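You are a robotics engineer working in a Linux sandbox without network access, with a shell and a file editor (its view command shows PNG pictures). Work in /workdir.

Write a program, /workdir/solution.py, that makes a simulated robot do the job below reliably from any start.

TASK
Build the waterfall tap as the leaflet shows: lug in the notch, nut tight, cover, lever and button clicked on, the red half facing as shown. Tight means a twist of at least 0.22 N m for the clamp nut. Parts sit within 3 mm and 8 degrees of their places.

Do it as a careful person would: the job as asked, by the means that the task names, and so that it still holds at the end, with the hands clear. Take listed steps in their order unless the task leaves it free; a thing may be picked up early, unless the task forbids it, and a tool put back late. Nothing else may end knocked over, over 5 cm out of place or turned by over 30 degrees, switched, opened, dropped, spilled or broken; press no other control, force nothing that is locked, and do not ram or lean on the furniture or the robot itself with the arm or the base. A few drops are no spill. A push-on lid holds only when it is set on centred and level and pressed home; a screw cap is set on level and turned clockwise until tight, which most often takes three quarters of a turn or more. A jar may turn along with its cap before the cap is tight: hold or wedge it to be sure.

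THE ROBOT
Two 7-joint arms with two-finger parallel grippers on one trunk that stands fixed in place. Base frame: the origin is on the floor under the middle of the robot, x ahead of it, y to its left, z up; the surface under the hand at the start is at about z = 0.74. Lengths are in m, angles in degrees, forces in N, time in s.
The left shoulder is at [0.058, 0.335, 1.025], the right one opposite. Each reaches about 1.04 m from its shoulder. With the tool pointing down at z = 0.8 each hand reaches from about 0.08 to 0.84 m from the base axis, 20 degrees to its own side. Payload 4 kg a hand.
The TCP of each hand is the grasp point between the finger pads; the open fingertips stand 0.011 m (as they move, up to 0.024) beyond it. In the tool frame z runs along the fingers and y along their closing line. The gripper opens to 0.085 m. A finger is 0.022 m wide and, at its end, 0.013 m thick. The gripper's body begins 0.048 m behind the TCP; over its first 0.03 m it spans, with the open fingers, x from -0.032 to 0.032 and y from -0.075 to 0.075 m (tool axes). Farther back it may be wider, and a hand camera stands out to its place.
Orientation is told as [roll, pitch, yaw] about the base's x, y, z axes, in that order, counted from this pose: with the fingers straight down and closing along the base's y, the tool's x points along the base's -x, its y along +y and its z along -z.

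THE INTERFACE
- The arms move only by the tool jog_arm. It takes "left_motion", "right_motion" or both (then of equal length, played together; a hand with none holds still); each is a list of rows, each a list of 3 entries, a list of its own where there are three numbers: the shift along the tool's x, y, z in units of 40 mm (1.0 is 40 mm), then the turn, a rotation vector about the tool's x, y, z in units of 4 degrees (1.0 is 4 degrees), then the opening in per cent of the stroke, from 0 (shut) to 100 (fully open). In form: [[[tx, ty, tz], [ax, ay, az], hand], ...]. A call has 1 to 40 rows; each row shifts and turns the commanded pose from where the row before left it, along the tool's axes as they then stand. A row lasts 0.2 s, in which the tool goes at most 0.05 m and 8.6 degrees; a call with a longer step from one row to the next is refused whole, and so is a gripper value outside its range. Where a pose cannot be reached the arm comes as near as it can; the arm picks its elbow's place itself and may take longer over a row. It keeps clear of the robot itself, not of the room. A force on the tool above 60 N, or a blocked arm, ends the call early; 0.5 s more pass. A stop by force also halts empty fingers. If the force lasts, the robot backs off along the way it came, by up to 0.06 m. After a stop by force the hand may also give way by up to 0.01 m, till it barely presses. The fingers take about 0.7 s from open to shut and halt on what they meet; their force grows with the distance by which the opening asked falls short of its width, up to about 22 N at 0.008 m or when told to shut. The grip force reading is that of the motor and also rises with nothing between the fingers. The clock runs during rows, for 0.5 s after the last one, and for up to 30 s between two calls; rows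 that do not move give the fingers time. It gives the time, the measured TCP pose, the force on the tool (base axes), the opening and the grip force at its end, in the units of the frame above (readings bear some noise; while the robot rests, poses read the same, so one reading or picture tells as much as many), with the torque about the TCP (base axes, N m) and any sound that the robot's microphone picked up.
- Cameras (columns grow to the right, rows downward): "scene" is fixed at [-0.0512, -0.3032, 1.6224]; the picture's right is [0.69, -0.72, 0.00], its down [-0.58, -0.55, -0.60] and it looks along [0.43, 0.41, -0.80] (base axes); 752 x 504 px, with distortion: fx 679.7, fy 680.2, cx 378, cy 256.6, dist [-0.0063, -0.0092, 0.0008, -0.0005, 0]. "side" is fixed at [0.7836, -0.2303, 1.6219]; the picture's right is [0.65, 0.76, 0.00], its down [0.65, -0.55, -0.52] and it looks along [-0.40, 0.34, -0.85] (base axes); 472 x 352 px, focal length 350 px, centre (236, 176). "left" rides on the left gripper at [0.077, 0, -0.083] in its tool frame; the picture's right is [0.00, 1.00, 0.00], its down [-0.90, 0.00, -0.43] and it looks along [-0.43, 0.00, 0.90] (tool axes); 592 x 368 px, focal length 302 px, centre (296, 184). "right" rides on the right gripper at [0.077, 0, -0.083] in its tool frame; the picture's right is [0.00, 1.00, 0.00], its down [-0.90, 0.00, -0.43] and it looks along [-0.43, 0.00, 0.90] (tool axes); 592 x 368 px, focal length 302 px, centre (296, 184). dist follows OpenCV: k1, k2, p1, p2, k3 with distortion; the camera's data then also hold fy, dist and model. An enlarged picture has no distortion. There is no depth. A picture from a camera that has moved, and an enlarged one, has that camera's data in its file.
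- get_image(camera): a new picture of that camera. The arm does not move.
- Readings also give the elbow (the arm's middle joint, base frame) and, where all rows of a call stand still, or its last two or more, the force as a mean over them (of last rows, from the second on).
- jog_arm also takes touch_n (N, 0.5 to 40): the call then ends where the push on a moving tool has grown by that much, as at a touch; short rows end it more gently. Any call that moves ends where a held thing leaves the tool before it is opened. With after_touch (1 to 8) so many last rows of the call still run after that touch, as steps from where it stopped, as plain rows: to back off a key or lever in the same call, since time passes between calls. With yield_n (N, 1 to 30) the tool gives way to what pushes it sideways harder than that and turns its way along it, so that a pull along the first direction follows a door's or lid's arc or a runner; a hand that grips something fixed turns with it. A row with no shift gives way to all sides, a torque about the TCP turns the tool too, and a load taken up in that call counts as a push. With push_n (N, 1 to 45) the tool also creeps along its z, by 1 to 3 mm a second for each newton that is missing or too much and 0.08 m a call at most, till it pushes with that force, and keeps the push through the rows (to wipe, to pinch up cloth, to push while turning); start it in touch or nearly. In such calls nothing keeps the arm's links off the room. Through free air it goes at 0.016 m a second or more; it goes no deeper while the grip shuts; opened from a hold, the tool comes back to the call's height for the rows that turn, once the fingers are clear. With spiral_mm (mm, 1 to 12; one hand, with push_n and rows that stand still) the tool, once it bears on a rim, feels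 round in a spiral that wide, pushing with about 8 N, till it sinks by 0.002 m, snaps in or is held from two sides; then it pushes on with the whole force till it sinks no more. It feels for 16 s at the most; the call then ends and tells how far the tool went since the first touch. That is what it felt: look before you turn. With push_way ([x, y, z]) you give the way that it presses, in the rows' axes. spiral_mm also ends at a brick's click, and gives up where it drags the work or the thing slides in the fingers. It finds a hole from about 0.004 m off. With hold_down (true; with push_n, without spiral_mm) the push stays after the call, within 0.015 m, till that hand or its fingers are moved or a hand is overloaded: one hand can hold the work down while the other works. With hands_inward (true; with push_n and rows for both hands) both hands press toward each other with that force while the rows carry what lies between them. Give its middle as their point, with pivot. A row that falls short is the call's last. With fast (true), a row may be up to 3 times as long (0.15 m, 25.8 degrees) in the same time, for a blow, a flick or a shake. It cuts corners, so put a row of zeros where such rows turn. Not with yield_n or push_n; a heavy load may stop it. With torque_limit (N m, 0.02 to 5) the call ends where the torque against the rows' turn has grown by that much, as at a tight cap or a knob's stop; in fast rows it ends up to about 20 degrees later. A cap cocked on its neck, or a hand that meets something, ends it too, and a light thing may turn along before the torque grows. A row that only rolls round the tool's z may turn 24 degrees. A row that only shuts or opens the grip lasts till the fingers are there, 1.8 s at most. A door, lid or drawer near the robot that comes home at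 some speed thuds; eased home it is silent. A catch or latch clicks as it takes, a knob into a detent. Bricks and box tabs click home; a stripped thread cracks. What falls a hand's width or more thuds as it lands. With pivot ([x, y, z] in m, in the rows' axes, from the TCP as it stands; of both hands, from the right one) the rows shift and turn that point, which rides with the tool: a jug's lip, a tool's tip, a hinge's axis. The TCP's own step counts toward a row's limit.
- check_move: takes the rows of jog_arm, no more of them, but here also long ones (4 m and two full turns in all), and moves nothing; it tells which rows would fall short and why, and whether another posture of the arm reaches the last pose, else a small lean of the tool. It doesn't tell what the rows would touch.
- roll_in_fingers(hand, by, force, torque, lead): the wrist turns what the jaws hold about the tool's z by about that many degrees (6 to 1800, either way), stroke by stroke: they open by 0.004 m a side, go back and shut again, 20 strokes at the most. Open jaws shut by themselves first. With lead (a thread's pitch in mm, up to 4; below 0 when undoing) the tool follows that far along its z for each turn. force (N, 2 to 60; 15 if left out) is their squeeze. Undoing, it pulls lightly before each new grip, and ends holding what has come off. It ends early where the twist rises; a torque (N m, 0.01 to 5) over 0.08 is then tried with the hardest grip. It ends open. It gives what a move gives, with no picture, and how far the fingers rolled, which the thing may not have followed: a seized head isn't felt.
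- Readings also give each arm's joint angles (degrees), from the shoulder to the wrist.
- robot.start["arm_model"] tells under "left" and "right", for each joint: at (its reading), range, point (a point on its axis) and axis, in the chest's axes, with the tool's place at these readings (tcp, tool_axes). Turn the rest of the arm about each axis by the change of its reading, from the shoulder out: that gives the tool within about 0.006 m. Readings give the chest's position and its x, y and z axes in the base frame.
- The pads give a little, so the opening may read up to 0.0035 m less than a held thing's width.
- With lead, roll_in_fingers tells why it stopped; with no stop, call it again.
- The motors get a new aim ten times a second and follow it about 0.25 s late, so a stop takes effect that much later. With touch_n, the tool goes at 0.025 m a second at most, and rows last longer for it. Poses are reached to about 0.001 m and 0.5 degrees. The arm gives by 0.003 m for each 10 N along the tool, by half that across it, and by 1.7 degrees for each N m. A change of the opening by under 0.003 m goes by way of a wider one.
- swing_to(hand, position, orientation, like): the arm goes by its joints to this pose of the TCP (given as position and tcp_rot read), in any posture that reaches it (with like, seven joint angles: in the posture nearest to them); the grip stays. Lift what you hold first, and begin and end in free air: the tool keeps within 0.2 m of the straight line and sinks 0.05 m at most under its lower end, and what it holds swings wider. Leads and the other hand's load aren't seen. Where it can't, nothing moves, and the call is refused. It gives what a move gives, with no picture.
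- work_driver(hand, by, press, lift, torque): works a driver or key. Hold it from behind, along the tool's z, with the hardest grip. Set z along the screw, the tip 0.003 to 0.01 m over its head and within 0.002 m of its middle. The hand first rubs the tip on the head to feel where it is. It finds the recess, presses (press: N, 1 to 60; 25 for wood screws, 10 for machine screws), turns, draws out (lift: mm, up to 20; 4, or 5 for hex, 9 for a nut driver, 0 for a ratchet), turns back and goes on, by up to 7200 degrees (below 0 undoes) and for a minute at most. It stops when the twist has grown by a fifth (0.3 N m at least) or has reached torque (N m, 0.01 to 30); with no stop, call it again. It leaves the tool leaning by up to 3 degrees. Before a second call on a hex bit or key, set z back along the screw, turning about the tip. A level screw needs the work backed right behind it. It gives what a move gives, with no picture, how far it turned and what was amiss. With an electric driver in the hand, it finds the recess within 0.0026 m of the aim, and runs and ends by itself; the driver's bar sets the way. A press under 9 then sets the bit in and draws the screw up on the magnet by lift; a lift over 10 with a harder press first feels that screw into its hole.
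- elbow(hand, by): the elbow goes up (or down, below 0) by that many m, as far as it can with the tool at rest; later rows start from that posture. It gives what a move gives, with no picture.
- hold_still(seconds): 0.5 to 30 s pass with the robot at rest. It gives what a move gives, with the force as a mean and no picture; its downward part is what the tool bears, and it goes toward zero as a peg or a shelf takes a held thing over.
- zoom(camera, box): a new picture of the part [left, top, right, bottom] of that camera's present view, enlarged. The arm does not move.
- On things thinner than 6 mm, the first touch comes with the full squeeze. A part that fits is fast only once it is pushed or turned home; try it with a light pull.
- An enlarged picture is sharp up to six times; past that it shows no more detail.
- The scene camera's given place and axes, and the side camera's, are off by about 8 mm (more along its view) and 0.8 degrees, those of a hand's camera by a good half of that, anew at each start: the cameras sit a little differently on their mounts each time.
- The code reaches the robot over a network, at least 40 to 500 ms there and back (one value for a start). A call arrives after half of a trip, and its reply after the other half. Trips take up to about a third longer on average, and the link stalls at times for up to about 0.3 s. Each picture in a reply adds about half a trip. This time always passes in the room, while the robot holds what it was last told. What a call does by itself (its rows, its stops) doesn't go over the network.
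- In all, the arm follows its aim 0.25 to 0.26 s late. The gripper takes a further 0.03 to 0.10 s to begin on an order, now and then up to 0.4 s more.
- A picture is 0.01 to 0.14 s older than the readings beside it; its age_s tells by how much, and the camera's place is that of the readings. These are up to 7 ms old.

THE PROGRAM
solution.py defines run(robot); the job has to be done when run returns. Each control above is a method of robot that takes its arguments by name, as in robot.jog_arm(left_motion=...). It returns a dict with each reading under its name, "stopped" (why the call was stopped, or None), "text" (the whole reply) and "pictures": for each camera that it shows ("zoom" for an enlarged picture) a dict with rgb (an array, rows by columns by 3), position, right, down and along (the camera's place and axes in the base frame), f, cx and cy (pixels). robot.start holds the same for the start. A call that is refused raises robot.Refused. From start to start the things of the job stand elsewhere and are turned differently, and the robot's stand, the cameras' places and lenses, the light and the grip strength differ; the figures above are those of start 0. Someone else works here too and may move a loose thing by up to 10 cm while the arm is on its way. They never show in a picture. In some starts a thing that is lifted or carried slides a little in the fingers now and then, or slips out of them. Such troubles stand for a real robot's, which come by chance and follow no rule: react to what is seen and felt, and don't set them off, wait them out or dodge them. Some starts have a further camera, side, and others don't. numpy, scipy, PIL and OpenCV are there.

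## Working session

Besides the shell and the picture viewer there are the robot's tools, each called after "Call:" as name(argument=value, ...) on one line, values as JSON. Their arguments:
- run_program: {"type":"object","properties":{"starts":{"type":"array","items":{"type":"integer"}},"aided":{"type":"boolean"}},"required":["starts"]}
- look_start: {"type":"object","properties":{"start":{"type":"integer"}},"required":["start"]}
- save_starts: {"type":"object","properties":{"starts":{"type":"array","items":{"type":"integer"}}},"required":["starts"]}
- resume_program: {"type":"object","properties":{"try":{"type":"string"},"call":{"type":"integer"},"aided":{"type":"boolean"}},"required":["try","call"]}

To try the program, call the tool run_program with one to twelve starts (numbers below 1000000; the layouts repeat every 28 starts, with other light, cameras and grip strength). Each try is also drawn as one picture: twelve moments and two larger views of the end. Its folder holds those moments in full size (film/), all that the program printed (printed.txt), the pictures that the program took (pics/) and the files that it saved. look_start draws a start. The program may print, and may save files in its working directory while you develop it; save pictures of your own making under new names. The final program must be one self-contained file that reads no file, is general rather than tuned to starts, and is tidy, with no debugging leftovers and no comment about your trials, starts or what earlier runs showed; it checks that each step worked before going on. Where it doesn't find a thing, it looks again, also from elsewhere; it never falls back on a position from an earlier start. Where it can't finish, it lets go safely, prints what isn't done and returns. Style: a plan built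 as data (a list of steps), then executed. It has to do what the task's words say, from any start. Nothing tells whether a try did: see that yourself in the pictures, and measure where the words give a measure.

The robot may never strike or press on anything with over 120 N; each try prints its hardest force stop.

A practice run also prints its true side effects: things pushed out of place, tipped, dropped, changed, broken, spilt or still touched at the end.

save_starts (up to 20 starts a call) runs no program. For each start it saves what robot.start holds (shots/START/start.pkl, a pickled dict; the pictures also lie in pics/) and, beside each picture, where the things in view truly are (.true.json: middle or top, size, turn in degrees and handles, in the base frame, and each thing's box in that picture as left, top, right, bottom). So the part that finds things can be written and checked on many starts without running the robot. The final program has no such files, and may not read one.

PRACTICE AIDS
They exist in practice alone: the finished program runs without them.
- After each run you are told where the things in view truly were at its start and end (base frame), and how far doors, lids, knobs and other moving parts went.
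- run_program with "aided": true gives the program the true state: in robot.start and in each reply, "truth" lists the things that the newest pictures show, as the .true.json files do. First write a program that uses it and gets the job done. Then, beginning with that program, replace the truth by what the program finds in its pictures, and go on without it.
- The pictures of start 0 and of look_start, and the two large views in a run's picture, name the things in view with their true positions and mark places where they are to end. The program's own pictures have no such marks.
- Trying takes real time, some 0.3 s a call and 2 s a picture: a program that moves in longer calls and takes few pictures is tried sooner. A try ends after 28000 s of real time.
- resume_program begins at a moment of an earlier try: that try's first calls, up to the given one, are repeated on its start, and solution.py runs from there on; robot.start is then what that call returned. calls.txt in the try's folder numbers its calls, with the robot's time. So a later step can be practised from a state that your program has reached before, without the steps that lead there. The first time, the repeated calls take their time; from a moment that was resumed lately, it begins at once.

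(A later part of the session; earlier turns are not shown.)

```bash
cd /workdir; sed -n 283,302p src/e_task.py; cat src/c_arm.py
```

```text
        show_move(name, place, best)  #DBG
        return best if best.arm else None

    def plan_handover(self, name, rest, seats):
        """The best way for one hand to pick a part up and for the other to take it on to a seat in this rest:
        both hands' moves and the part's pose as they meet; None if there is none."""
        place, plans = self.things[name].pose, []
        spot = np.array([self.tap[0, 3], min(self.tap[1, 3], 0) - 90, 300])
        for giver in self.arms:
            give = self.plan_move(name, self.rests[name], place, [Seat([place], 16.0)], [giver])
            for hold in rest.holds if give else ():
                first = self.plan_move(name, rest._replace(holds=[hold]), None, seats, [self.partner(giver)])
                for spin in hold.spins if first else ():
                    turn = pose(turn=(spin - hold.spins[0]) * Z)
                    take = first._replace(pick=turn @ first.pick, goal=first.goal @ inverse(turn))
                    room = room_between(give, take)
                    if room > 1:
                        cost = give.cost + take.cost + 3 * ramp(room, 6, 1)
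                        plans += [(cost + effort, give, take, meeting) for effort, meeting in meetings(give, take, spot) if effort < np.inf]
        show_handover(name, plans)  #DBG


# ---------------------------------------------------------------- the arms

STRAIGHT_DOWN = pose(turn=180 * Y)
STROKE = 85.0
WRIST_BACK = 309.5
UPPER_ARM, FOREARM = 421.0, 314.0
ARM_LENGTH = (290.0, 728.0)
TRUNK_FRONT = 190.0
GUARD_FORCE = 6.0


class Setback(Exception):
    """A step went wrong in a way that another attempt may mend."""


def tool_pose(at, yaw, lean=(0, 0, 0)):
    """The tool pointing down, turned by yaw, then leant by a level rotation vector."""
    return pose(at, lean) @ pose(turn=yaw * Z) @ STRAIGHT_DOWN


def sighting(target, distance, yaw, slant, lean):
    """The tool pose from which the camera sees the target `slant` degrees off the tool's axis."""
    return tool_pose(target, yaw, lean) @ pose(-CAMERA_PLACE - distance * heading(90 + slant)[[0, 2, 1]])


def yaw_and_lean(tool):
    lean = unit(np.cross(-Z, tool[:3, 2])) * angle_between(-Z, tool[:3, 2])
    return bearing(-(pose(turn=-lean) @ tool)[:3, 0]), lean


def raised(place, by):
    return pose(by * Z) @ place


class Arm:
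    """One arm with its gripper and camera. `tool` is its measured pose, `aim` the commanded one."""

    def __init__(self, robot, side):
        self.robot, self.side = robot, side
        self.outward = 1 if side == 'left' else -1
        chest, axes = robot.start['chest position'], np.array(robot.start['chest axes'])
        self.shoulder = to_mm(chest + robot.start['arm_model'][side]['point'][1] @ axes)
        self.mount, self.clicked, self.leftmost = np.zeros(6), False, np.inf
        self.read(robot.start)
        self.aim, self.opening = self.tool, min(self.gap, STROKE)

    def read(self, reply):
        self.reply = reply
        self.clicked |= any(line.startswith('heard') and ('snap' in line or 'click' in line)
                            for line in reply.get('text', '').splitlines())
        self.tool = pose(to_mm(reply[self.side + '_position']))
        turn = Rotation.from_euler('xyz', reply[self.side + '_tcp_rot'], degrees=True)
        self.tool[:3, :3] = turn.as_matrix() @ STRAIGHT_DOWN[:3, :3]
        self.gap = 1000 * reply[self.side + '_grip_width']
        self.force = np.array(reply[self.side + '_wrist_force'])
        self.joints = np.array(reply[self.side + '_joint angles'])
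        trace(self, reply)  #DBG

    # What the arm can reach

    def to_wrist(self, tool):
        return carry(tool, -WRIST_BACK * Z) - self.shoulder

    def easy_yaw(self, tool):
        """The yaw at which the last joint is in the middle of its range."""
        return bearing(self.to_wrist(tool)) + 180 - 12 * self.outward

    def twist(self, tool):
        """How far the pose turns the last joint from the middle of its range."""
        return (yaw_and_lean(tool)[0] - self.easy_yaw(tool) + 180) % 360 - 180

    def strain(self, tool):
        """A cost that grows toward the limits of the arm and is infinite past them."""
        length, twist = np.linalg.norm(self.to_wrist(tool)), abs(self.twist(tool))
        wrist = carry(tool, -WRIST_BACK * Z)
        if twist > 148 or not ARM_LENGTH[0] < length < ARM_LENGTH[1]:
            return np.inf
        if min(tool[0, 3], wrist[0]) < TRUNK_FRONT or wrist[1] > self.leftmost:
            return np.inf
        roll, flex, turn = np.abs(self.posture(tool)[4:])
        if not 15 < flex < 112 or turn > 150:
            return np.inf
        return (length / 500 + 2 * ramp(length, 690, 730) + ramp(length, 360, 290) + ramp(max(twist, turn), 60, 160)
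                + ramp(flex, 100, 115) + ramp(flex, 45, 15) + ramp(roll, 90, 120))

    def to_elbow(self, tool):
        """From the shoulder to the elbow, when that is up."""
        wrist = self.to_wrist(tool)
        length = np.linalg.norm(wrist)
        spread = np.arccos(min(1.0, (length ** 2 + UPPER_ARM ** 2 - FOREARM ** 2) / (2 * length * UPPER_ARM)))
        return UPPER_ARM * (np.cos(spread) * unit(wrist) + np.sin(spread) * unit(Z - unit(wrist) * unit(wrist)[2]))

    def posture(self, tool):
        """Roughly the joint angles that reach the pose with the elbow up."""
        wrist, elbow = self.to_wrist(tool), self.to_elbow(tool)
        forearm, hinge = unit(wrist - elbow), heading(bearing(wrist) + 90)
        knuckle = unit(np.cross(forearm, tool[:3, 2]))
        turn = bearing([-knuckle @ tool[:3, 1], knuckle @ tool[:3, 0]]) + 12 * self.outward
        turn = self.twist(tool) + (turn - self.twist(tool) + 180) % 360 - 180
        return np.array([-self.outward * bearing(wrist), bearing([elbow[2], elbow @ heading(bearing(wrist))]), 0,
                         angle_between(elbow, forearm), self.outward * bearing([knuckle @ hinge, knuckle @ np.cross(forearm, hinge)]),
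                         angle_between(forearm, tool[:3, 2]), -self.outward * turn])

    def bones(self, tool):
        """Points along the arm at this pose, from the palm to the elbow."""
        ends = carry(tool, -70 * Z), self.shoulder + self.to_elbow(tool)
        return np.vstack([np.linspace(self.shoulder + self.to_wrist(tool), end, 7) for end in ends])

    def nearness(self, tool, bones):
        """A cost for coming near the other arm's bones, infinite where the arms might meet."""
        apart = np.linalg.norm(self.bones(tool)[:, None] - bones, axis=2).min()
        return np.inf if apart < 170 else 2 * ramp(apart, 240, 170)

    def nearest_yaw(self, at, yaw):
        """The yaw nearest to this one that the arm takes with ease at a place."""
        upright = tool_pose(at, yaw)
        return self.easy_yaw(upright) + np.clip(self.twist(upright), -90, 90)

    # Moving

    def jog(self, path, **options):
        """Runs through these poses, one to a row, and tells why the arm stopped early, if it did."""
        for first in range(0, len(path), 40):
            goals = path[first:first + 40]
            steps = [inverse(before) @ goal for before, goal in zip([self.aim, *goals], goals)]
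            rows = [[(step[:3, 3] / 40).tolist(), (turn_of(step) / 4).tolist(), 100 * self.opening / STROKE] for step in steps]
            self.read(self.robot.jog_arm(**{self.side + '_motion': rows}, **options))
            self.aim = goals[-1]
            stopped = self.reply['stopped'] or ('the arm fell short' if 'out of reach' in self.reply['text'] else None)
            if stopped or 'push_n' in options or np.linalg.norm(self.tool[:3, 3] - self.aim[:3, 3]) > 15:
                self.aim = self.tool
            if stopped:
                return stopped
        return None

    def route(self, goals, stride):
        """Rows from the aim through these poses, turning the way that the last joint allows."""
        yaw, lean = yaw_and_lean(self.aim)
        yaw += 360 * round((self.easy_yaw(self.aim) - self.outward * self.joints[6] - yaw) / 360)
        here, path = np.r_[self.aim[:3, 3], yaw, lean], []
        for goal in goals:
            there = np.r_[goal[:3, 3], self.easy_yaw(goal) + self.twist(goal), yaw_and_lean(goal)[1]]
            change = there - here
            if np.linalg.norm(change[:2]) < 1 and abs(change[3]) > 355:
                change[3] -= 360 * np.sign(change[3])
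            rows = max(np.linalg.norm(change[:3]) / stride, (abs(change[3]) + np.linalg.norm(change[4:])) / 8)
            for share in np.linspace(0, 1, int(np.ceil(rows - 0.01)) + 1)[1:]:
                now = here + share * change
                path.append(tool_pose(now[:3], now[3], now[4:]))
            here = here + change
        return path

    def move(self, *goals, stride=35.0, **options):
        """Goes through these poses and comes to rest at the last."""
        stopped = self.jog(self.route(goals, stride) + [goals[-1]] * 3, **options)
        if stopped:
            raise Setback(stopped)

    def travel(self, goal, level, loaded=False):
        """Rises till the TCP is at this level, goes across and comes down to the goal."""
        lifted = [raised(place, max(0.0, level - place[2, 3])) for place in (self.aim, goal)]
        if loaded:
            return self.move(*lifted, goal)
        self.move(*lifted)
        if np.abs(self.joints - self.posture(self.aim))[[0, 2]].max() > 30:
            self.raise_elbow(raised(goal, max(0.0, level + 30 - goal[2, 3])))
        if self.aim[2, 3] > goal[2, 3] + 0.1:
            self.move(goal)

    def raise_elbow(self, tool):
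        """Takes the elbow-up posture again, from which the arm drifts as it moves; the tool waits at this pose."""
        self.move(tool)
        turn = Rotation.from_matrix(tool[:3, :3] @ STRAIGHT_DOWN[:3, :3].T).as_euler('xyz', degrees=True)
        try:
            self.read(self.robot.swing_to(hand=self.side, position=((tool[:3, 3] + TABLE_HEIGHT * Z) / 1000).tolist(),
                                          orientation=turn.tolist(), like=self.posture(tool).tolist()))
        except self.robot.Refused as refusal:
            print('REFUSED', refusal)  #DBG
            return
        DBG['swings'] = DBG.get('swings', 0) + 1  #DBG
        if self.reply['stopped']:
            self.aim = self.tool
        self.move(tool)

    def settle(self, goal, point):
        """Goes gently to the goal, then corrects by the measured pose till this point of the tool is in place."""
        self.move(goal, stride=5.0, touch_n=GUARD_FORCE)
        for _ in range(5):
            miss = carry(goal, point) - carry(self.tool, point)
            if np.linalg.norm(miss * [1, 1, 0.3]) < 0.2:
                break
            self.move(pose(0.8 * miss) @ self.aim)
        DBG.setdefault('turns', []).append(np.linalg.norm(turn_of(inverse(goal) @ self.tool)))  #DBG

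    def lower(self, depth, force, stride=2.0):
        """Goes straight down till it has gone this deep or pushes with this force; tells whether it touched."""
        goal = raised(self.aim, -depth)
        return bool(self.jog(self.route([goal], stride) + [goal] * 2, touch_n=force))

    def set_opening(self, opening):
        self.opening = float(np.clip(opening, 0, STROKE))
        return self.jog([self.aim])

    # Looking

    def viewpoint(self, target, distance, twist, slant, lean=(0, 0, 0)):
        """A pose for looking at the target, leant toward the shoulder as far as the arm's length asks."""
        toward_shoulder = unit(np.cross(Z, self.shoulder - target))
        for extra in range(0, 50, 4):
            leaning = lean + extra * toward_shoulder
            tool = sighting(target, distance, self.easy_yaw(tool_pose(target, 0, leaning)) + twist, slant, leaning)
            if np.linalg.norm(self.to_wrist(tool)) < ARM_LENGTH[1] - 25:
                break
        return tool

    def look(self, target=None, radius=None):
        """A picture of all that is in view, or an enlarged one of a ball round the target."""
        if target is None:
            reply = self.robot.get_image(camera=self.side)
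        else:
            lens = self.robot.start['pictures'][self.side]
            size = np.array(lens['rgb'].shape[1::-1])
            socket = self.tool @ pose(CAMERA_PLACE) @ pose(self.mount[:3], self.mount[3:])
            local = carry(inverse(socket), target) @ CAMERA_AXES
            middle = (lens['cx'], lens['cy']) + lens['f'] * local[:2] / local[2]
            half = size / 2 * np.clip(2 * lens['f'] * radius / local[2] / size[1], 1 / 6, 1)
            middle = np.clip(middle, half, size - half)
            reply = self.robot.zoom(camera=self.side, box=[int(round(v)) for v in (*(middle - half), *(middle + half))])
        record(self, reply)  #DBG
        return View(reply['pictures'][self.side if target is None else 'zoom'], self.tool, self.gap, self.mount)
```

```bash
cd /workdir; cat src/a_shapes.py; cat src/y_debug.py
```

```text
"""Builds the waterfall tap: comb, cartridge, nut, cover, lever, button and pop-up rod.

Things are found by fitting models of their shapes to the hand cameras' pictures.
Lengths are in mm and angles in degrees; z counts from the nominal table top.
A pose is a 4 x 4 matrix.
"""
from collections import namedtuple
from contextlib import suppress
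from functools import lru_cache
from itertools import product

import cv2
import numpy as np
from scipy.spatial import cKDTree
from scipy.spatial.transform import Rotation

TABLE_HEIGHT = 740.0
X, Y, Z = np.eye(3)


# ---------------------------------------------------------------- geometry

def unit(v):
    return v / (np.linalg.norm(v, axis=-1, keepdims=True) + 1e-12)


def pose(at=(0, 0, 0), turn=(0, 0, 0)):
    """The pose with this origin and this rotation vector."""
    matrix = np.eye(4)
    matrix[:3, :3] = Rotation.from_rotvec(np.asarray(turn, float), degrees=True).as_matrix()
    matrix[:3, 3] = at
    return matrix


def about(point, turn):
    """The turn by this rotation vector about a point."""
    return pose(point, turn) @ pose(np.negative(point))


def inverse(matrix):
    return np.linalg.inv(matrix)


def carry(matrix, points):
    return np.asarray(points, float) @ matrix[:3, :3].T + matrix[:3, 3]


def turn_of(matrix):
    return Rotation.from_matrix(matrix[:3, :3]).as_rotvec(degrees=True)


def bearing(v):
    return np.degrees(np.arctan2(v[1], v[0]))


def heading(angle):
    return np.array([np.cos(np.radians(angle)), np.sin(np.radians(angle)), 0.0])


def angle_between(a, b):
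    return np.degrees(np.arccos(np.clip(unit(a) @ unit(b), -1, 1)))


def steps_between(low, high, spacing):
    count = max(1, int(round((high - low) / spacing)))
    return low + (np.arange(count) + 0.5) * (high - low) / count


def at_height(xy, z):
    return np.column_stack([xy, np.broadcast_to(z, len(xy))])


# ---------------------------------------------------------------- shapes

class Solid:
    """An upright piece of a thing. `shows` names the edges that pictures show well:
    t(op), b(ottom) and s(ides); `trust` is their weight in a fine measurement.
    `tint` is its colour, where that is dependable."""

    def __init__(self, z, bevel=0.0, shows='tbs', trust=1.0, tint=None):
        self.low, self.high = z
        self.bevel, self.shows, self.trust, self.tint = bevel, shows, trust, tint

    def distance(self, points):
        """Signed distance of points from the solid, below zero inside."""
        across = self.distance_across(points[..., 0], points[..., 1])
        along = np.maximum(self.low - points[..., 2], points[..., 2] - self.high)
        return np.where((across > 0) & (along > 0), np.hypot(across, along), np.maximum(across, along))

    def edges(self, eye, spacing):
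        """Points on the edges and their directions, side by side in one array."""
        found = [np.zeros((0, 6))]
        for letter, z, inset in (('t', self.high, self.bevel), ('b', self.low, 0.0)):
            if letter in self.shows:
                xy, way = self.rim(inset, spacing)
                found.append(np.hstack([at_height(xy, z), at_height(way, 0)]))
        if 's' in self.shows:
            heights = steps_between(self.low, self.high - self.bevel, spacing)
            found.append(np.array([[*xy, z, 0, 0, 1] for xy in self.flanks(eye) for z in heights]))
        return np.vstack(found)

    def skin(self, spacing, inset=0.0):
        """Points all over the surface."""
        rim = self.rim(0.0, spacing)[0]
        grid = np.stack(np.meshgrid(*(steps_between(a, b, spacing)
                                      for a, b in zip(rim.min(0), rim.max(0)))), -1).reshape(-1, 2)
        face = grid[self.distance_across(*grid.T) < -inset]
        levels = np.linspace(self.low + inset, self.high - inset, int((self.high - self.low) / spacing) + 2)
        return np.vstack([at_height(face, self.high), at_height(face, self.low)]
                         + [at_height(rim, z) for z in levels])


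class Tube(Solid):
    def __init__(self, radius, z, bore=0.0, at=(0, 0), **looks):
        super().__init__(z, **looks)
        self.radius, self.bore, self.at = radius, bore, np.array(at, float)

    def distance_across(self, x, y):
        r = np.hypot(x - self.at[0], y - self.at[1])
        return np.maximum(r - self.radius, self.bore - r) if self.bore else r - self.radius

    def rim(self, inset, spacing):
        points, ways = [], []
        for r in filter(None, (self.radius - inset, self.bore)):
            angles = steps_between(0, 2 * np.pi, min(spacing / r, np.pi / 6))
            points.append(self.at + r * np.column_stack([np.cos(angles), np.sin(angles)]))
            ways.append(np.column_stack([-np.sin(angles), np.cos(angles)]))
        return np.vstack(points), np.vstack(ways)

    def flanks(self, eye):
        toward = eye[:2] - self.at
        spread = np.degrees(np.arccos(min(1.0, self.radius / (np.linalg.norm(toward) + 1e-9))))
        return [self.at + self.radius * heading(bearing(toward) + side)[:2] for side in (spread, -spread)]


class Prism(Solid):
    def __init__(self, corners, z, **looks):
        """The corners of a convex outline, counter-clockwise."""
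        super().__init__(z, **looks)
        self.corners = np.array(corners, float)
        sides = np.roll(self.corners, -1, axis=0) - self.corners
        self.lengths, self.ways = np.linalg.norm(sides, axis=1), unit(sides)
        self.normals = self.ways[:, ::-1] * [1, -1]

    def distance_across(self, x, y):
        return np.max([(x - c[0]) * n[0] + (y - c[1]) * n[1] for c, n in zip(self.corners, self.normals)], axis=0)

    def rim(self, inset, spacing):
        rows = np.array([[*(corner + s * way - inset * normal), *way]
                         for corner, way, normal, length in zip(self.corners, self.ways, self.normals, self.lengths)
                         if length > 1
                         for s in steps_between(inset, length - inset, spacing)])
        return rows[:, :2], rows[:, 2:]

    def flanks(self, eye):
        return self.corners


def box(x, y, z, **looks):
    (x0, x1), (y0, y1) = sorted(x), sorted(y)
    return Prism([(x0, y0), (x1, y0), (x1, y1), (x0, y1)], z, **looks)


def ring_of(radius, angles, at=(0, 0)):
    return [np.add(at, radius * heading(a)[:2]) for a in angles]


class Body(namedtuple('Body', 'solids pose')):
    """Solids at a pose."""

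    def distance(self, points):
        local = carry(inverse(self.pose), points)
        return np.min([solid.distance(local) for solid in self.solids], axis=0)

    def skin(self, spacing):
        return carry(self.pose, np.vstack([solid.skin(spacing) for solid in self.solids]))

    def ball(self):
        """The middle and the radius of a ball round the body."""
        skin = self.skin(4)
        middle = (skin.min(0) + skin.max(0)) / 2
        return middle, np.linalg.norm(skin - middle, axis=1).max()


# Every part has its origin in the middle of its foot, z up, and x where the spout points in the end.
PLATE_HEIGHT = 13.5
TAP = [
    box((-62, 48), (-62, 62), (0, PLATE_HEIGHT), bevel=0.5, shows='t', trust=0.02, tint='dark'),
    *(Prism(ring_of(4.7, range(0, 360, 60), (x, y)), (14, 17), shows='t', tint='pale')
      for x in (-50, 36) for y in (-50, 50)),
    Tube(25, (14, 104), bore=16, shows=''),
    Tube(19, (104, 116), bore=16.2, bevel=0.8, shows='t'),
    Tube(8.2, (14, 52.3), bore=4.4, at=(-42, 0), shows='t', trust=0.3),
    box((20, 123), (-19.6, 19.6), (57, 62), shows=''),
    *(box((20, 123), (16.3 * side, 19.6 * side), (62, 76), shows='') for side in (-1, 1)),
]
COMB = [
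    box((-6, 6), (-16, 16), (15, 27), bevel=0.4, tint='grey'),
    box((-6, 6), (-16, 16), (0, 15), shows='bs'),
]
CARTRIDGE = [
    Tube(15, (2, 41.4), bevel=0.2, tint='blue'),
    Tube(14, (0, 2), shows=''),
    Tube(10.5, (42, 57), tint='grey'),
    box((-4.5, 4.5), (-4.5, 4.5), (57, 69.8), shows='ts'),
    box((-3, 3), (-3, 3), (69.8, 71.3), shows='t'),
    box((14.5, 18.1), (-2.7, 2.7), (30, 40), shows='ts', tint='yellow'),
]
NUT = [
    Tube(22.3, (13, 16.1), bore=11, bevel=0.5, shows='t'),
    Tube(22.3, (0, 13), bore=19, shows='bs'),
]
COVER = [
    Tube(11.1, (23, 24.7), bore=10.9, shows='t'),
    Tube(23.4, (15, 18.6), shows='t', trust=0.2, tint='grey'),
    Tube(25, (0, 15), bore=22.6, shows='bs', trust=0.5),
]
LEVER = [
    Tube(22, (18, 24.1), bore=7, bevel=2, shows='t', tint='grey'),
    Tube(22, (0, 18), shows='s'),
    box((19, 65), (-11.5, 11.5), (17, 23.8), bevel=1.5, shows='t', tint='grey'),
]
BUTTON = [
    Prism(ring_of(8, range(180, 361, 30)), (14, 14.8), shows='', tint='red'),
    Prism(ring_of(8, range(0, 181, 30)), (14, 14.8), shows='', tint='blue'),
    box((-7.5, 7.5), (-0.01, 0.01), (14, 14.8), shows='t'),
    Tube(8.2, (13.5, 14.8), shows='t'),
    Tube(9.5, (6.5, 13.5), shows='bs', trust=0.3),
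    Tube(6.3, (0, 6.5), shows='bs', trust=0.3),
]
ROD = [
    Tube(5.4, (88, 92), shows='t'),
    Tube(7, (76, 88), shows='s'),
    Tube(5.4, (70, 76), shows='b'),
    Tube(3, (0, 70), shows='bs'),
]
LYING_CARTRIDGE = [*CARTRIDGE[:3], Tube(5, (57, 71), shows='')]
STAND = [Tube(27, (0, 32), bore=4.4, bevel=0.8, tint='brown')]
LEAFLET_FOOT = [box((0, 14), (-210, 210), (0, 4), shows='t', tint='grey')]
LEAFLET = [box((0, 6), (-225, 225), (0, 315))]
LEAFLET_LEAN = 32.0


def finger_reach(gap):
    """How far the fingertips stand beyond the TCP at this opening."""
    return np.sqrt(57.2 ** 2 - (gap / 2 - 4.9) ** 2) - 32.7


def hand_solids(gap):
    """The gripper in its tool frame: the fingers and the palm, then the wrist, the camera and the arm's end."""
    tip, inner = finger_reach(gap), gap / 2
    fingers = [box((-half, half), (side * inner, side * (inner + thickness)), (tip - back, tip - front))
               for side in (-1, 1)
               for half, thickness, front, back in ((11, 8, 0, 38), (11, 14, 6, 38), (13, 22, 24, 45), (14, 32, 36, 58))]
    knuckles = [box((-20, 20), (side * max(inner - 3, 1), side * 75), (-78, min(tip - 52, -28))) for side in (-1, 1)]
    return fingers + knuckles + [box((-32, 32), (-48, 48), (-78, -48)),
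                                 box((-60, 44), (-45, 45), (-130, -78)),
                                 box((44, 108), (-25, 25), (-125, -72)),
                                 Tube(48, (-330, -130))]


import pickle, time
DBG = dict(log=[], tag='', truth={}, elbow=[], t0=time.time(), verbose=False, n=0)
SHORT = {'flow comb': 'comb', 'tap cartridge': 'cartridge', 'pop-up rod': 'rod', 'clamp nut': 'nut', 'dome cover': 'cover',
         'mixer lever': 'lever', 'red and blue index button': 'button', 'rod stand': 'stand', 'leaflet': 'leaflet'}
def note_truth(reply):
    for t in reply.get('truth') or []:
        if t['name'] in SHORT: DBG['truth'][SHORT[t['name']]] = dict(t, time=DBG.get('time',0))
def trace(arm, reply):
    note_truth(reply)
    DBG['time'] = reply['time_s']
    DBG['elbow'].append((reply['time_s'], arm.side, reply[arm.side + '_elbow'], reply[arm.side + '_joint angles'], arm.tool[:3, 3].round(), round(arm.twist(arm.tool))))
    known = ('time_s', 'left_', 'right_', 'chest', 'left joints', 'right joints', 'stopped in', 'picture', 'truth', 'zoom')
    extra = ' | '.join(x for x in reply.get('text', '').split('\n') if x and not x.startswith(known))
    if DBG['verbose'] or reply.get('stopped') or 'heard' in extra or 'leant' in extra:
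        if not reply.get('pictures'):
            print(f"    [{reply['time_s']:.0f}] {DBG['tag']} {arm.side[0]} {arm.tool[:3,3].round(1)} F{arm.force} gap {arm.gap:.1f} | {(reply.get('stopped') or '').split('; the commanded')[0].replace('the force on the tool changed by as much as was asked', 'touch').replace('stopped in ', '')} | {extra[:300]}")
def record(arm, reply):
    (name, pic), = reply['pictures'].items(); note_truth(reply)
    DBG['log'].append(dict(tag=DBG['tag'], side=arm.side, name=name, pic={k: v for k, v in pic.items() if k != 'rgb'}, png=cv2.imencode('.png', pic['rgb'])[1],
                           tool=arm.tool.copy(), gap=arm.gap, mount=arm.mount.copy(), truth=reply.get('truth'), time=DBG['time']))
def tag(text): DBG['tag'] = text
def dump(**extra):
    pickle.dump(dict(log=DBG['log'], elbow=DBG['elbow'], **extra), open('log.pkl', 'wb'))
    e = [x for x in DBG['elbow'] if x[1] == 'left']
    print('sim', DBG['time'], 'real', round(time.time() - DBG['t0']), 'pictures', len(DBG['log']), 'calls', len(DBG['elbow']), 'max left elbow y', max(x[2][1] for x in e), 'swings', DBG.get('swings'), 'turn', np.round(max(DBG.get('turns', [0])), 1))
def truth_of(name):
    t = DBG['truth'][name]; c = to_mm(t['centre']); yaw = t['yaw'] - 90
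    back = {'lever': 22, 'cartridge': 1.5}.get(name, 0)
    return pose([*(c - back * heading(yaw))[:2], t['foot_top_z'][0] * 1000 - TABLE_HEIGHT], yaw * Z)
np.set_printoptions(precision=1, suppress=True, linewidth=200)
def fmt(a):
    if isinstance(a, np.ndarray) and a.shape == (4, 4): return f'{a[:3,3]}r{turn_of(a)}'
    if isinstance(a, np.ndarray): return np.array2string(a, precision=2)
    if isinstance(a, (float, np.floating)): return f'{a:.2f}'
    return str(a)
def note(*a): print(f"[{DBG.get('time',0):.0f}]", *map(fmt, a))
def versus(name, place):
    if name not in DBG['truth']: return ''
    t = DBG['truth'][name]; E = truth_of(name); e = (bearing(place[:3, 0]) - bearing(E[:3, 0]) + 180) % 360 - 180
    return f"err {place[:3,3]-E[:3,3]} yaw {e:.0f} tilt {t['tilt']}" + ('' if t['time'] == DBG['time'] else ' (stale)')
def keep(name, body, others, views):
    for l in DBG['log'][-len(views):]: l.setdefault('bodies', []).append((name, body.pose.copy())); l['things'] = {k: b.pose for k, b in DBG['job'].things.items()}
def show_measure(name, views, body, others, score):
    keep(name, body, others, views); note(DBG['tag'], name, 'like', score, body.pose[:3, 3], versus(name, body.pose))
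def show_load(load, views, place, others, start):
    body = Body(load.rest.solids, place); keep(load.name, body, others, views); arm = load.move.arm
    for l in DBG['log'][-len(views):]: l['prior'] = load.place; l['holder'] = (arm.tool.copy(), arm.gap); l['things'] = {k: b.pose for k, b in DBG['job'].things.items()}; l['band'] = load.move.hold.band
    d = inverse(arm.tool) @ place; ref = load.held
    true = carry(inverse(arm.tool), truth_of(load.name)[:3, 3]).round(1) if load.name in DBG['truth'] else ''
    note('  load', load.name, 'like', np.array([likeness([view], body, others) for view in views]), 'gap', round(arm.gap, 1), 'scan', start[[0, 1, 3]], 'shift', (d[:3, 3] - ref[:3, 3]).round(1), 'turn', turn_of(d @ inverse(ref)).round(1), 'true', true, versus(load.name, place))
def show_handover(name, plans):
    if not plans: return note('handover', name, None)
    c, g, t, m = min(plans, key=lambda p: p[0])
    note('handover', name, len(plans), 'cost', c, 'giver', g.arm.side, 'room', room_between(g, t), 'postures', g.arm.posture(m @ g.pick).round(), t.arm.posture(m @ t.pick).round(), 'leans', [round(angle_between((m @ x.pick)[:3, 2], -Z)) for x in (g, t)])
def show_meeting(job, taker, giver):
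    note('  meeting', 'taker', taker.joints, taker.force, taker.gap, taker.tool[:3, 3] - taker.aim[:3, 3], 'giver', giver.joints, giver.gap, versus(job.load.name, job.load.place)); job.watch([taker], job.load.body)
    keep(job.load.name, job.load.body, [], [0])
def show_move(name, place, move):
    if move.arm is None: return note('plan', name, None)
    t = (move.goal if place is None else place) @ move.pick; g = move.goal @ move.pick; a = move.arm
    note('plan', name, a.side, 'cost', move.cost, 'open', move.opening, 'leans', round(angle_between(t[:3, 2], -Z)), round(angle_between(g[:3, 2], -Z)), 'tcp', move.pick[:3, 3].round(1), 'twists', round(a.twist(t)), round(a.twist(g)), 'len', round(np.linalg.norm(a.to_wrist(t))), round(np.linalg.norm(a.to_wrist(g))))
def show_insert(load, miss):
    note('  insert', load.name, 'off', miss, 'click', load.move.arm.clicked)
def show_seated(name, views, body, others, goal):
    keep(name, body, others, views)
    for l in DBG['log'][-len(views):]: l['prior'] = goal; l['things'] = {k: b.pose for k, b in DBG['job'].things.items()}
    note('  seated', name, 'like', np.array([likeness([v], body, others) for v in views]), 'fit', body.pose[:3, 3] - goal[:3, 3], turn_of(inverse(goal) @ body.pose), 'goal vs truth', versus(name, goal))
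_run = run
def run(robot):
    import traceback
    try: _run(robot)
    except Exception as e:
        print(traceback.format_exc()); print('CRASH', repr(e)[:200])
    job = DBG['job']; dump(things={k: b.pose for k, b in job.things.items()}, mounts={a.side: a.mount for a in job.arms})

_print = print
def print(*a, **k):
    with open('trace.txt', 'a') as f: _print(*a, **k, file=f)
    if a and str(a[0]).startswith(('Could not', 'CRASH', 'sim', 'Not done')): _print(' '.join(map(str, a))[:150])
```

```bash
cd /workdir; cat src/b_vision.py; cat dev/plan2.py dev/h_tip.py dev/b.sh; cat dev/lib.py
```

```text
# ---------------------------------------------------------------- pictures

CAMERA_PLACE = np.array([77.0, 0.0, -83.0])
CAMERA_AXES = np.array([[0, 1, 0], [-0.9026, 0, -0.4306], [-0.4306, 0, 0.9026]]).T
FAINT_EDGE = 0.03


def to_mm(position):
    return np.asarray(position, float) * 1000 - TABLE_HEIGHT * Z


def ramp(value, low, high):
    return np.clip((value - low) / (high - low), 0, 1)


def sample(image, uv):
    """The image's values at these pixel positions, of any array shape."""
    flat = uv.reshape(-1, 2).astype(np.float32)
    grid = np.resize(flat, (len(flat) // 1000 + 1, 1000, 2))
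    values = cv2.remap(image, grid, None, cv2.INTER_LINEAR, borderMode=cv2.BORDER_REPLICATE)
    return values.reshape(-1, *image.shape[2:])[:len(flat)].reshape(uv.shape[:-1] + image.shape[2:])


def edge_field(image, faint):
    """Edges as vectors at twice the angle of their normals, nearly of unit length where distinct."""
    gx, gy = (cv2.Sobel(image, cv2.CV_32F, *order, scale=1 / 8) for order in ((1, 0), (0, 1)))
    xx, yy, xy = (gx * gx).sum(2), (gy * gy).sum(2), (gx * gy).sum(2)
    return np.dstack([xx - yy, 2 * xy]) / (xx + yy + faint ** 2)[..., None]


def thinned(points, count):
    return points[np.random.default_rng(0).permutation(len(points))[:count]]


def doubled(normals):
    return np.stack([normals[..., 0] ** 2 - normals[..., 1] ** 2, 2 * normals[..., 0] * normals[..., 1]], -1)


class View:
    """A hand camera's picture. `mount` holds the camera's error on its hand, shared by all its views."""

    def __init__(self, picture, tool, gap, mount):
        self.tool, self.mount = tool, mount
        self.hand = Body(hand_solids(gap), tool)
        told = pose(to_mm(picture['position']))
        told[:3, :3] = Rotation.from_matrix(np.array([picture[k] for k in ('right', 'down', 'along')]).T).as_matrix()
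        self.socket = tool @ pose(CAMERA_PLACE)
        self.aim = inverse(self.socket) @ told
        self.focal, self.centre = picture['f'], np.array([picture['cx'], picture['cy']]) - 0.5
        self.image = np.log(cv2.GaussianBlur(picture['rgb'].astype(np.float32), (0, 0), 1.0) + 25)
        self.size = np.array(self.image.shape[1::-1])
        self.field = edge_field(self.image, FAINT_EDGE)
        self.tints = self.find_tints()

    def find_tints(self):
        """How surely each pixel has each tint, most of them told against the colour of the table."""
        red, green, blue = np.moveaxis(self.image, 2, 0)
        warmth = red - blue
        wood = (warmth > np.percentile(warmth, 40)) & (green > np.percentile(green, 25))
        r, g, b = np.median(self.image[wood], axis=0)
        return {'red': ramp(red - green - (r - g), 0.2, 0.45),
                'brown': ramp(red - green - (r - g), 0.02, 0.12),
                'blue': ramp(-warmth, 0.25, 0.5),
                'grey': ramp(r - b - warmth, 0.3 * (r - b), 0.7 * (r - b) + 0.02),
                'yellow': ramp(green - blue - (g - b), 0.05, 0.25),
                'dark': ramp(g - green, 0.15, 0.45) * ramp(r - b - warmth, 0, 0.5 * (r - b) + 0.02),
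                'pale': ramp(g - green, 0.6, 0.3)}

    @property
    def camera(self):
        return self.socket @ pose(self.mount[:3], self.mount[3:]) @ self.aim

    def project(self, points):
        local = carry(inverse(self.camera), points)
        return self.centre + self.focal * local[..., :2] / np.maximum(local[..., 2:], 1e-3)

    def scale_at(self, point):
        """Pixels to the mm at this point."""
        return self.focal / np.linalg.norm(point - self.camera[:3, 3])

    def frames(self, uv):
        return ((uv > 2) & (uv < self.size - 3)).all(-1)

    def shows(self, points, bodies):
        """Which points lie in the picture with nothing in front of them."""
        shown = self.frames(self.project(points))
        shown[shown] = in_sight(points[shown], self.camera[:3, 3], bodies)
        shown[shown] = in_sight(points[shown], self.camera[:3, 3], [self.hand], lambda far: far - SIGHT_STEPS[22:])
        return shown

    def edges(self, body, others, spacing):
        """The body's edges that this view can see: points in its frame, pixels, normals and solids' numbers."""
        eye = carry(inverse(body.pose), self.camera[:3, 3])
        edges = np.vstack([at_height(solid.edges(eye, spacing), i) for i, solid in enumerate(body.solids)])
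        edges = edges[self.shows(carry(body.pose, edges[:, :3]), [body, *others])]
        uv = self.project(carry(body.pose, edges[:, :3]))
        ways = self.project(carry(body.pose, edges[:, :3] + edges[:, 3:6])) - uv
        broadside = np.linalg.norm(ways, axis=1) > 0.3 * self.scale_at(body.pose[:3, 3])
        return edges[broadside, :3], uv[broadside], unit(ways[broadside, ::-1] * [1, -1]), edges[broadside, 6].astype(int)


SIGHT_STEPS = np.r_[0.8, 1.5, 2.5, np.arange(4, 40, 2), np.arange(40, 170, 4)]


def in_sight(points, eye, bodies, depths=lambda far: SIGHT_STEPS):
    far = np.linalg.norm(eye - points, axis=1, keepdims=True)
    rays = points[:, None] + unit(eye - points)[:, None] * np.maximum(depths(far), 0)[..., None]
    free = np.ones(len(points), bool)
    for body in bodies:
        free[free] = body.distance(rays[free]).min(axis=1, initial=1) > -0.15
    return free


# ---------------------------------------------------------------- searching the table

class Chart:
    """A part of the table as several views show it from above, at any height."""

    def __init__(self, views, middle, span, margin, cell, screens=()):
        """Things are sought within `span` of the middle and may stand out by `margin`.
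        What lies behind the hand or one of the screens in a view doesn't count."""
        self.cell, self.screens, self.border = cell, screens, int(margin / cell) + 2
        halves = [int(half / cell) + self.border for half in np.broadcast_to(span, 2)]
        self.sheet = middle[:2] + cell * np.stack(np.meshgrid(*(np.arange(-n, n + 1) for n in halves)), -1)
        self.grid = self.sheet[self.border:-self.border, self.border:-self.border]
        self.views, self.layers = views, {}
        self.sources = [self.prepare(view) for view in views]

    def prepare(self, view):
        """The view's colours and tints, smoothed to the cell's size, and where nothing hides the table."""
        clear = np.zeros(view.size[::-1], np.float32)
        clear[3:-3, 3:-3] = 1
        for body in [Body(view.hand.solids[:10], view.tool), *self.screens]:
            for solid in body.solids:
                outline = view.project(carry(body.pose, solid.skin(12)))
                cv2.fillConvexPoly(clear, cv2.convexHull(np.clip(outline, -3e3, 3e3).astype(np.int32)), 0)
        blur = 0.4 * self.cell * view.focal / view.camera[2, 3]
        maps = np.dstack([view.image, *view.tints.values()])
        return cv2.GaussianBlur(maps, (0, 0), blur), cv2.erode(clear, np.ones((3, 3)))

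    def layer(self, height):
        """The mean over the views of the edge field and of the tints at this height."""
        if height not in self.layers:
            total, count = 0, 0
            points = np.dstack([self.sheet, np.full(self.sheet.shape[:2], height)])
            for view, (maps, clear) in zip(self.views, self.sources):
                uv = view.project(points).astype(np.float32)
                weight = cv2.remap(clear, uv, None, cv2.INTER_NEAREST)[..., None]
                flat = cv2.remap(maps, uv, None, cv2.INTER_LINEAR)
                field = cv2.GaussianBlur(edge_field(flat[..., :3].copy(), 0.09), (0, 0), 0.6)
                total, count = total + weight * np.dstack([field, flat[..., 3:]]), count + weight
            mean = np.moveaxis(total / np.maximum(count, 1), 2, 0)
            self.layers[height] = dict(zip(('cos', 'sin', *self.views[0].tints), np.ascontiguousarray(mean)))
        return self.layers[height]

    def pattern(self, body):
        """What the body looks like from above: level edges, points of each tint, and the table round it."""
        eye = body.pose[:3, 3] + 3000 * Z
        edges = np.vstack([s.edges(carry(inverse(body.pose), eye), self.cell) for s in body.solids])
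        points, ways = carry(body.pose, edges[:, :3]), edges[:, 3:] @ body.pose[:3, :3].T
        keep = (np.abs(ways[:, 2]) < 0.7) & (points[:, 2] > 2) & in_sight(points, eye, [body])
        patches = {}
        for solid in filter(lambda s: s.tint, body.solids):
            skin = carry(body.pose, solid.skin(1.5 * self.cell, inset=0.5))
            patches.setdefault(solid.tint, []).extend(skin[body.distance(skin + 1.5 * Z) > 1])
        patches = {tint: np.array(skin)[in_sight(np.array(skin), eye, [body])] for tint, skin in patches.items() if skin}
        outline = cv2.convexHull(body.skin(4)[:, :2].astype(np.float32))[:, 0]
        around = at_height(np.vstack([outline + 9 * heading(angle)[:2] for angle in range(0, 360, 30)]), 0)
        around = around[[cv2.pointPolygonTest(outline, tuple(p[:2]), True) < -7 for p in around]]
        patches = {tint: thinned(skin, 40) for tint, skin in patches.items() if len(skin)}
        return points[keep], unit(ways[keep]), patches, thinned(around, 30)

    def respond(self, points, name, weights=1.0):
        """For every cell, the weighted mean of one map over these points placed there."""
        rows, columns = self.grid.shape[:2]
        total = np.zeros((rows, columns), np.float32)
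        corners = np.clip(np.round(points[:, :2] / self.cell).astype(int) + self.border, 0, 2 * self.border)
        for (x, y), height, weight in zip(corners, np.round(points[:, 2] / 3) * 3, np.resize(weights, len(points)).tolist()):
            total += weight * self.layer(height)[name][y:y + rows, x:x + columns]
        return total / len(points)

    def search(self, body, yaws, allowed=None, count=1):
        """The likeliest poses, with their scores, of a body that rests as given, turned by any of these yaws."""
        points, ways, patches, around = self.pattern(body)
        scores = []
        for yaw in yaws:
            spin = pose(turn=yaw * Z)
            wanted = -doubled(carry(spin, ways))
            edge = sum(self.respond(carry(spin, points), name, wanted[:, i]) for i, name in enumerate(('cos', 'sin')))
            tints = [self.respond(carry(spin, skin), tint) for tint, skin in patches.items()]
            alone = 1 - 0.8 * self.respond(carry(spin, around), 'grey')
            scores.append(edge * alone * (0.25 + 0.75 * np.mean(tints, axis=0) if tints else 1))
        best, which = np.max(scores, axis=0), np.argmax(scores, axis=0)
        if allowed is not None:
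            best[~allowed] = -1
        found = []
        for _ in range(count):
            cell = np.unravel_index(best.argmax(), best.shape)
            found.append((best[cell], pose([*self.grid[cell], 0], yaws[which[cell]] * Z) @ body.pose))
            best[np.linalg.norm(self.grid - self.grid[cell], axis=2) < 15] = -1
        return found


# ---------------------------------------------------------------- fitting

def common_shift(view, uv, normals, reach):
    """The shift in pixels that brings most of these edges onto the picture's edges."""
    stride = max(1.0, reach / 14)
    field = cv2.GaussianBlur(view.field, (0, 0), 0.6 * stride)
    span = np.arange(-reach, reach + stride / 2, stride)
    shifts = np.stack(np.meshgrid(span, span), -1).reshape(-1, 2)
    agreement = (sample(field, uv + shifts[:, None]) * doubled(normals)).sum(2).mean(1)
    return shifts[np.argmax(agreement * (1 - 0.1 * (shifts ** 2).sum(1) / reach ** 2))]


def nearest_edges(view, uv, normals, reach):
    """How far along its normal each edge lies in the picture, and how distinct it is there."""
    span = np.arange(-np.ceil(reach) - 2, np.ceil(reach) + 3)
    lines = uv[:, None] + normals[:, None] * span[:, None]
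    sideways = normals[:, None, ::-1] * [1, -1]
    profile = np.mean([sample(view.image, lines + k * sideways) for k in (-2, 0, 2)], axis=0)
    slope = np.linalg.norm(profile[:, 2:] - profile[:, :-2], axis=2) / 2
    before, here, after = slope[:, :-2], slope[:, 1:-1], slope[:, 2:]
    strength = here ** 2 / (here ** 2 + FAINT_EDGE ** 2)
    merit = strength * here ** 0.3 * np.exp(-(span[2:-2] / reach) ** 2) * (here >= before) * (here >= after)
    pick = np.arange(len(uv)), merit.argmax(1)
    fraction = (after - before)[pick] / (2 * (2 * here - before - after)[pick] + 1e-9)
    return span[2:-2][pick[1]] + np.clip(fraction, -0.5, 0.5), strength[pick] * (merit[pick] > 0)


def fit(views, solids, model, spreads, others=(), slack=3.0, spacing=1.5):
    """Finds the values for which the pose model(values) puts the solids' edges on those in the views.

    The values start at zero and are expected within `spreads`; the edges may lie `slack` mm off.
    The whole outline is shifted into place first, then each solid's, then each bit of edge.
    """
    spreads = np.asarray(spreads, float)
    values = np.zeros(len(spreads))
    stages = [('whole', slack)] + [('solid', r) for r in (5.0, 3.0, 2.0) if r < slack / 3]
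    for grain, reach in stages + [('edge', r) for r in (1.6, 1.2, 0.9, 0.7, 0.5, 0.5)]:
        body = Body(solids, model(values))
        marks = []
        for view in views:
            points, uv, normals, owners = view.edges(body, others, spacing)
            scale = view.scale_at(body.pose[:3, 3])
            if len(points) < 8:
                continue
            if grain == 'edge':
                offsets, weights = nearest_edges(view, uv, normals, max(2.0, reach * scale))
                weights = 4 * weights * np.array([solid.trust for solid in solids])[owners]
            else:
                offsets, weights = np.zeros((2, len(uv)))
                for group in [owners == i for i in set(owners)] if grain == 'solid' else [owners >= 0]:
                    offsets[group] = normals[group] @ common_shift(view, uv[group], normals[group], reach * scale)
                    weights[group] = min(1.0, 30 / group.sum()) * (group.sum() >= 8)
            marks.append((view, points, uv + offsets[:, None] * normals, normals / scale, weights))
        if not marks:
            break

        def misses(trial):
            place = model(trial)
            return np.concatenate([((view.project(carry(place, points)) - goal) * normals).sum(1)
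                                   for view, points, goal, normals, _ in marks])

        for _ in range(2):
            miss = misses(values)
            slopes = np.column_stack([misses(values + step) - miss for step in 0.01 * np.eye(len(values))]) / 0.01
            change = np.zeros(len(values))
            for _ in range(6):
                weights = np.concatenate([mark[4] for mark in marks]) / (1 + ((miss + slopes @ change) / (0.4 * reach)) ** 2)
                change = -np.linalg.solve(slopes.T * weights @ slopes + np.diag(spreads ** -2),
                                          slopes.T * weights @ miss + values / spreads ** 2)
            values = values + change
    return model(values)


def scan(views, solids, places, others=()):
    """How well the solids' edges agree with the views at each of these poses, which lie near the first."""
    places, total, count = np.array(places), 0, 0
    for view in views:
        points, _, normals, _ = view.edges(Body(solids, places[0]), others, 1.2)
        if len(points):
            field = cv2.GaussianBlur(view.field, (0, 0), 0.35 * view.scale_at(places[0, :3, 3]))
            uv = view.project(points @ places[:, :3, :3].transpose(0, 2, 1) + places[:, None, :3, 3])
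            total, count = total + (sample(field, uv) * doubled(normals)).sum((1, 2)), count + len(points)
    return total / max(count, 1) + np.zeros(len(places))


def likeness(views, body, others=()):
    """How well the views agree with the body where it is, from 0 to 1: edges in place, and tints."""
    edges, tints = [], {}
    for view in views:
        points, uv, normals, _ = view.edges(body, others, 1.5)
        if len(points):
            reach = max(1.0, 0.5 * view.scale_at(body.pose[:3, 3]))
            lines = uv[:, None] + normals[:, None] * np.linspace(-reach, reach, 5)[:, None]
            edges.extend((sample(view.field, lines) * doubled(normals)[:, None]).sum(2).max(1))
        for solid in filter(lambda s: s.tint, body.solids):
            skin = carry(body.pose, solid.skin(3.0, inset=0.7))
            skin = skin[view.shows(skin, [body, *others])]
            tints.setdefault(solid.tint, []).extend(sample(view.tints[solid.tint], view.project(skin)))
    if len(edges) < 12:
        return 0.0
    tints = [np.mean(values) for values in tints.values() if len(values) > 3]
    return float(np.mean(edges) * (0.5 + 0.5 * np.mean(tints) if tints else 1))
src=open('dev/plan1.py').read().split("if __name__")[0]; exec(src)
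def one(arg):
    n,name,i=arg
    job=mkjob(n); rng=np.random.default_rng(n*7+i); order=list(SEATS)
    for k in order[:order.index(name)]: seat(job,k)
    rest=RESTS[name][i]
    while True:
        p=job.tap[:3,3]*[1,1,0]+[rng.uniform(-90,90),rng.uniform(-250,250),0]
        b=Body(rest.solids,pose(p,rng.uniform(0,360)*Z)@rest.pose)
        if min(o.distance(b.skin(4)).min() for o in job.others(name))>12: break
    job.things[name],job.rests[name]=b,rest; t0=time.time(); L=[]
    globals()['note']=lambda *a:L.append(' '.join(map(fmt,a)))
    plan=job.plan_handover(name,RESTS[name][0],job.seats_on_tap(name) if name=='rod' else job.seats_on_table(name,RESTS[name][0]))
    return f'{n} {i} {(p-job.tap[:3,3])[:2].round()} {L[-1]} {time.time()-t0:.0f}s'
if __name__=='__main__':
    from multiprocessing import Pool
    for o in Pool(2).map(one,[(int(n),k,i) for k in (sys.argv[2].split(',') if len(sys.argv)>2 else SEATS) for i in range(1,len(RESTS[k])) for n in sys.argv[1].split(',')],1): print(o)


def tip_over(job, name, index):
    if name not in job.things: return
    rest = RESTS[name][index]
    move = job.plan_move(name, job.seat_on_table(name, rest))
    if not move: return print('Could not plan tip', name, index)
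    job.pick_up(name, move); job.set_down(move.goal, move.seat.entry)
    tag(f'tipped {name} {index}')
    note('TIPPED', name, index, move.goal)
    found = job.identify(name, RESTS[name][name == 'rod':], Body(rest.solids, move.goal))
    note('   truth', DBG['truth'].get(name))
    if not found or job.rests[name] is not rest:
        job.things[name], job.rests[name] = Body(rest.solids, move.goal), rest
def shots(job): job.survey_round_tap()
PLAN = PLAN[:4] + [Step('tip ' + n, tip_over, [n, 1]) for n in ('comb', 'cartridge', 'nut', 'cover', 'button', 'rod')] + [Step('shots', shots)] \
    + [Step('tip ' + n, tip_over, [n, 2]) for n in ('comb', 'nut', 'cover', 'button')] + [Step('shots', shots)]
cd /workdir; python3 dev/build.py solution.py dbg src/a_shapes.py src/b_vision.py src/c_arm.py src/d_parts.py src/e_task.py $1 src/y_debug.py && python3 -c "import solution" && wc -l solution.py
import pickle,time,sys,glob,json,os
exec(''.join(open(f'/workdir/src/{n}.py').read() for n in ('a_shapes','b_vision','c_arm')))
SHORT = {'flow comb': 'comb', 'tap cartridge': 'cartridge', 'pop-up rod': 'rod', 'clamp nut': 'nut', 'dome cover': 'cover',
         'mixer lever': 'lever', 'red and blue index button': 'button', 'rod stand': 'stand', 'leaflet': 'leaflet'}
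def true_place(t):
    name=SHORT[t['name']]; c = to_mm(t['centre']); yaw = t['yaw'] - 90
    back = {'lever': 22, 'cartridge': 1.5}.get(name, 0)
    return pose([*(c - back * heading(yaw))[:2], t['foot_top_z'][0] * 1000 - TABLE_HEIGHT], yaw * Z)
def load(run,want=None,mounts=None):
    D=pickle.load(open(f'{run}/log.pkl','rb'))
    mounts=mounts or {'left':np.zeros(6),'right':np.zeros(6)}; V=[]
    truth={}
    for i,l in enumerate(D['log']):
        for t in l['truth'] or []:
            if t['name'] in SHORT: truth[SHORT[t['name']]]=t
        if want and not want(l['tag']): continue
        pic=dict(l['pic'],rgb=cv2.imdecode(l['png'],1))
        v=View(pic,l['tool'],l['gap'],mounts[l['side']]); v.tag=l['tag']; v.side=l['side']; v.rgb=pic['rgb']; v.truth=dict(truth); v.index=i; v.logged_mount=l['mount']; V.append(v)
    D['truth']=truth
    return D,V,mounts
def draw(v,bodies,others=(),spacing=1.5,text='',scale=1):
    im=cv2.resize(v.rgb[:,:,::-1],None,fx=scale,fy=scale,interpolation=cv2.INTER_CUBIC)
    for b in bodies:
        for u in v.edges(b,[o for o in [*others,*bodies] if o is not b],spacing)[1]:
            cv2.circle(im,tuple(np.round(((u+0.5)*scale-0.5)*8).astype(int)),9,(0,255,0) if b is bodies[0] else (255,0,255),-1,cv2.LINE_AA,3)
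    cv2.putText(im,text,(4,20),0,0.65,(0,0,255),2)
    return im
def sheet(ims,cols,out='v/a.png',scale=1):
    ims=[cv2.resize(i,None,fx=scale,fy=scale,interpolation=cv2.INTER_AREA) for i in ims]
    while len(ims)%cols: ims.append(0*ims[0])
    cv2.imwrite(out,np.vstack([np.hstack(ims[i:i+cols]) for i in range(0,len(ims),cols)]))
def runs(n): return sorted(glob.glob(f'runs/{n}_start*'),key=lambda r:int(r.split('start')[1]))
np.set_printoptions(precision=2,suppress=True,linewidth=200)
MODELS=dict(comb=COMB,cartridge=CARTRIDGE,nut=NUT,cover=COVER,lever=LEVER,button=BUTTON,rod=ROD,stand=STAND)
def cals():
    C=pickle.load(open('dev/cal019.pkl','rb')); C.update(pickle.load(open('dev/cal017.pkl','rb'))); return C
```

```bash
cd /workdir; sh dev/b.sh; cat dev/plan1.py; cp -r src src_v4
```

```text
1676 solution.py
exec(open('dev/lib.py').read())
exec(open('src/d_parts.py').read()); exec(open('src/e_task.py').read()); exec(open('src/y_debug.py').read()); print=_print
class R: pass
TAPS=pickle.load(open('dev/taps.pkl','rb'))
def shot_truth(n):
    T={}
    for f in glob.glob(f'shots/{n}/**/*.true.json',recursive=True):
        d=json.load(open(f))
        for t in (d if isinstance(d,list) else d.get('things',[])): T[SHORT[t['name']]]=t
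    return T
def mkjob(n):
    rb=R(); rb.start=pickle.load(open(f'shots/{n}/start.pkl','rb'))
    job=Job(rb); T,t=TAPS[n]; tr=shot_truth(n); job.things['tap']=Body(TAP,T); DBG['job']=job; job.arms[0].leftmost=T[1,3]+ROOM_TO_THE_LEFT
    if any(k not in tr for k in RESTS):
        r=sorted(glob.glob(f'runs/0[12]*_start{n}/log.pkl'))[-1]
        for l in pickle.load(open(r,'rb'))['log']:
            for x in l['truth'] or []: tr.setdefault(SHORT[x['name']],x)
    job.things['leaflet']=Body(LEAFLET,pose(to_mm(t['centre'])*[1,1,0],(t['yaw']+90)*Z)@pose(-96.5*X)@pose(turn=LEAFLET_LEAN*Y))
    for k in RESTS: job.things[k]=Body(RESTS[k][0].solids,true_place(tr[k])); job.rests[k]=RESTS[k][0]
    return job
globals()['show_move']=lambda *a:None
def seat(job,k): job.things[k]=job.seated(k,6*(k=='nut'))
def one(n):
    job=mkjob(n); o=f'{n} {job.tap[:2,3].round()}'; t0=time.time()
    for k in SEATS:
        m=job.plan_move(k,job.rests[k],job.things[k].pose,job.seats_on_tap(k),job.arms)
        if m: t=job.things[k].pose@m.pick; o+=f" | {k[:3]} {m.arm.side[0]} {m.cost:.1f}{' tight' if m.opening-m.hold.width<10 else ''} p{angle_between(t[:3,2],-Z):.0f}"+(f' high{m.seat.short}' if m.seat.short else '')
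        else: o+=f' | {k} NONE'
        seat(job,k)
    return o+f' {time.time()-t0:.0f}s'
if __name__=='__main__':
    from multiprocessing import Pool
    for o in Pool(2).map(one,[int(n) for n in sys.argv[1].split(',')] if len(sys.argv)>1 else range(28),1): print(o)
```

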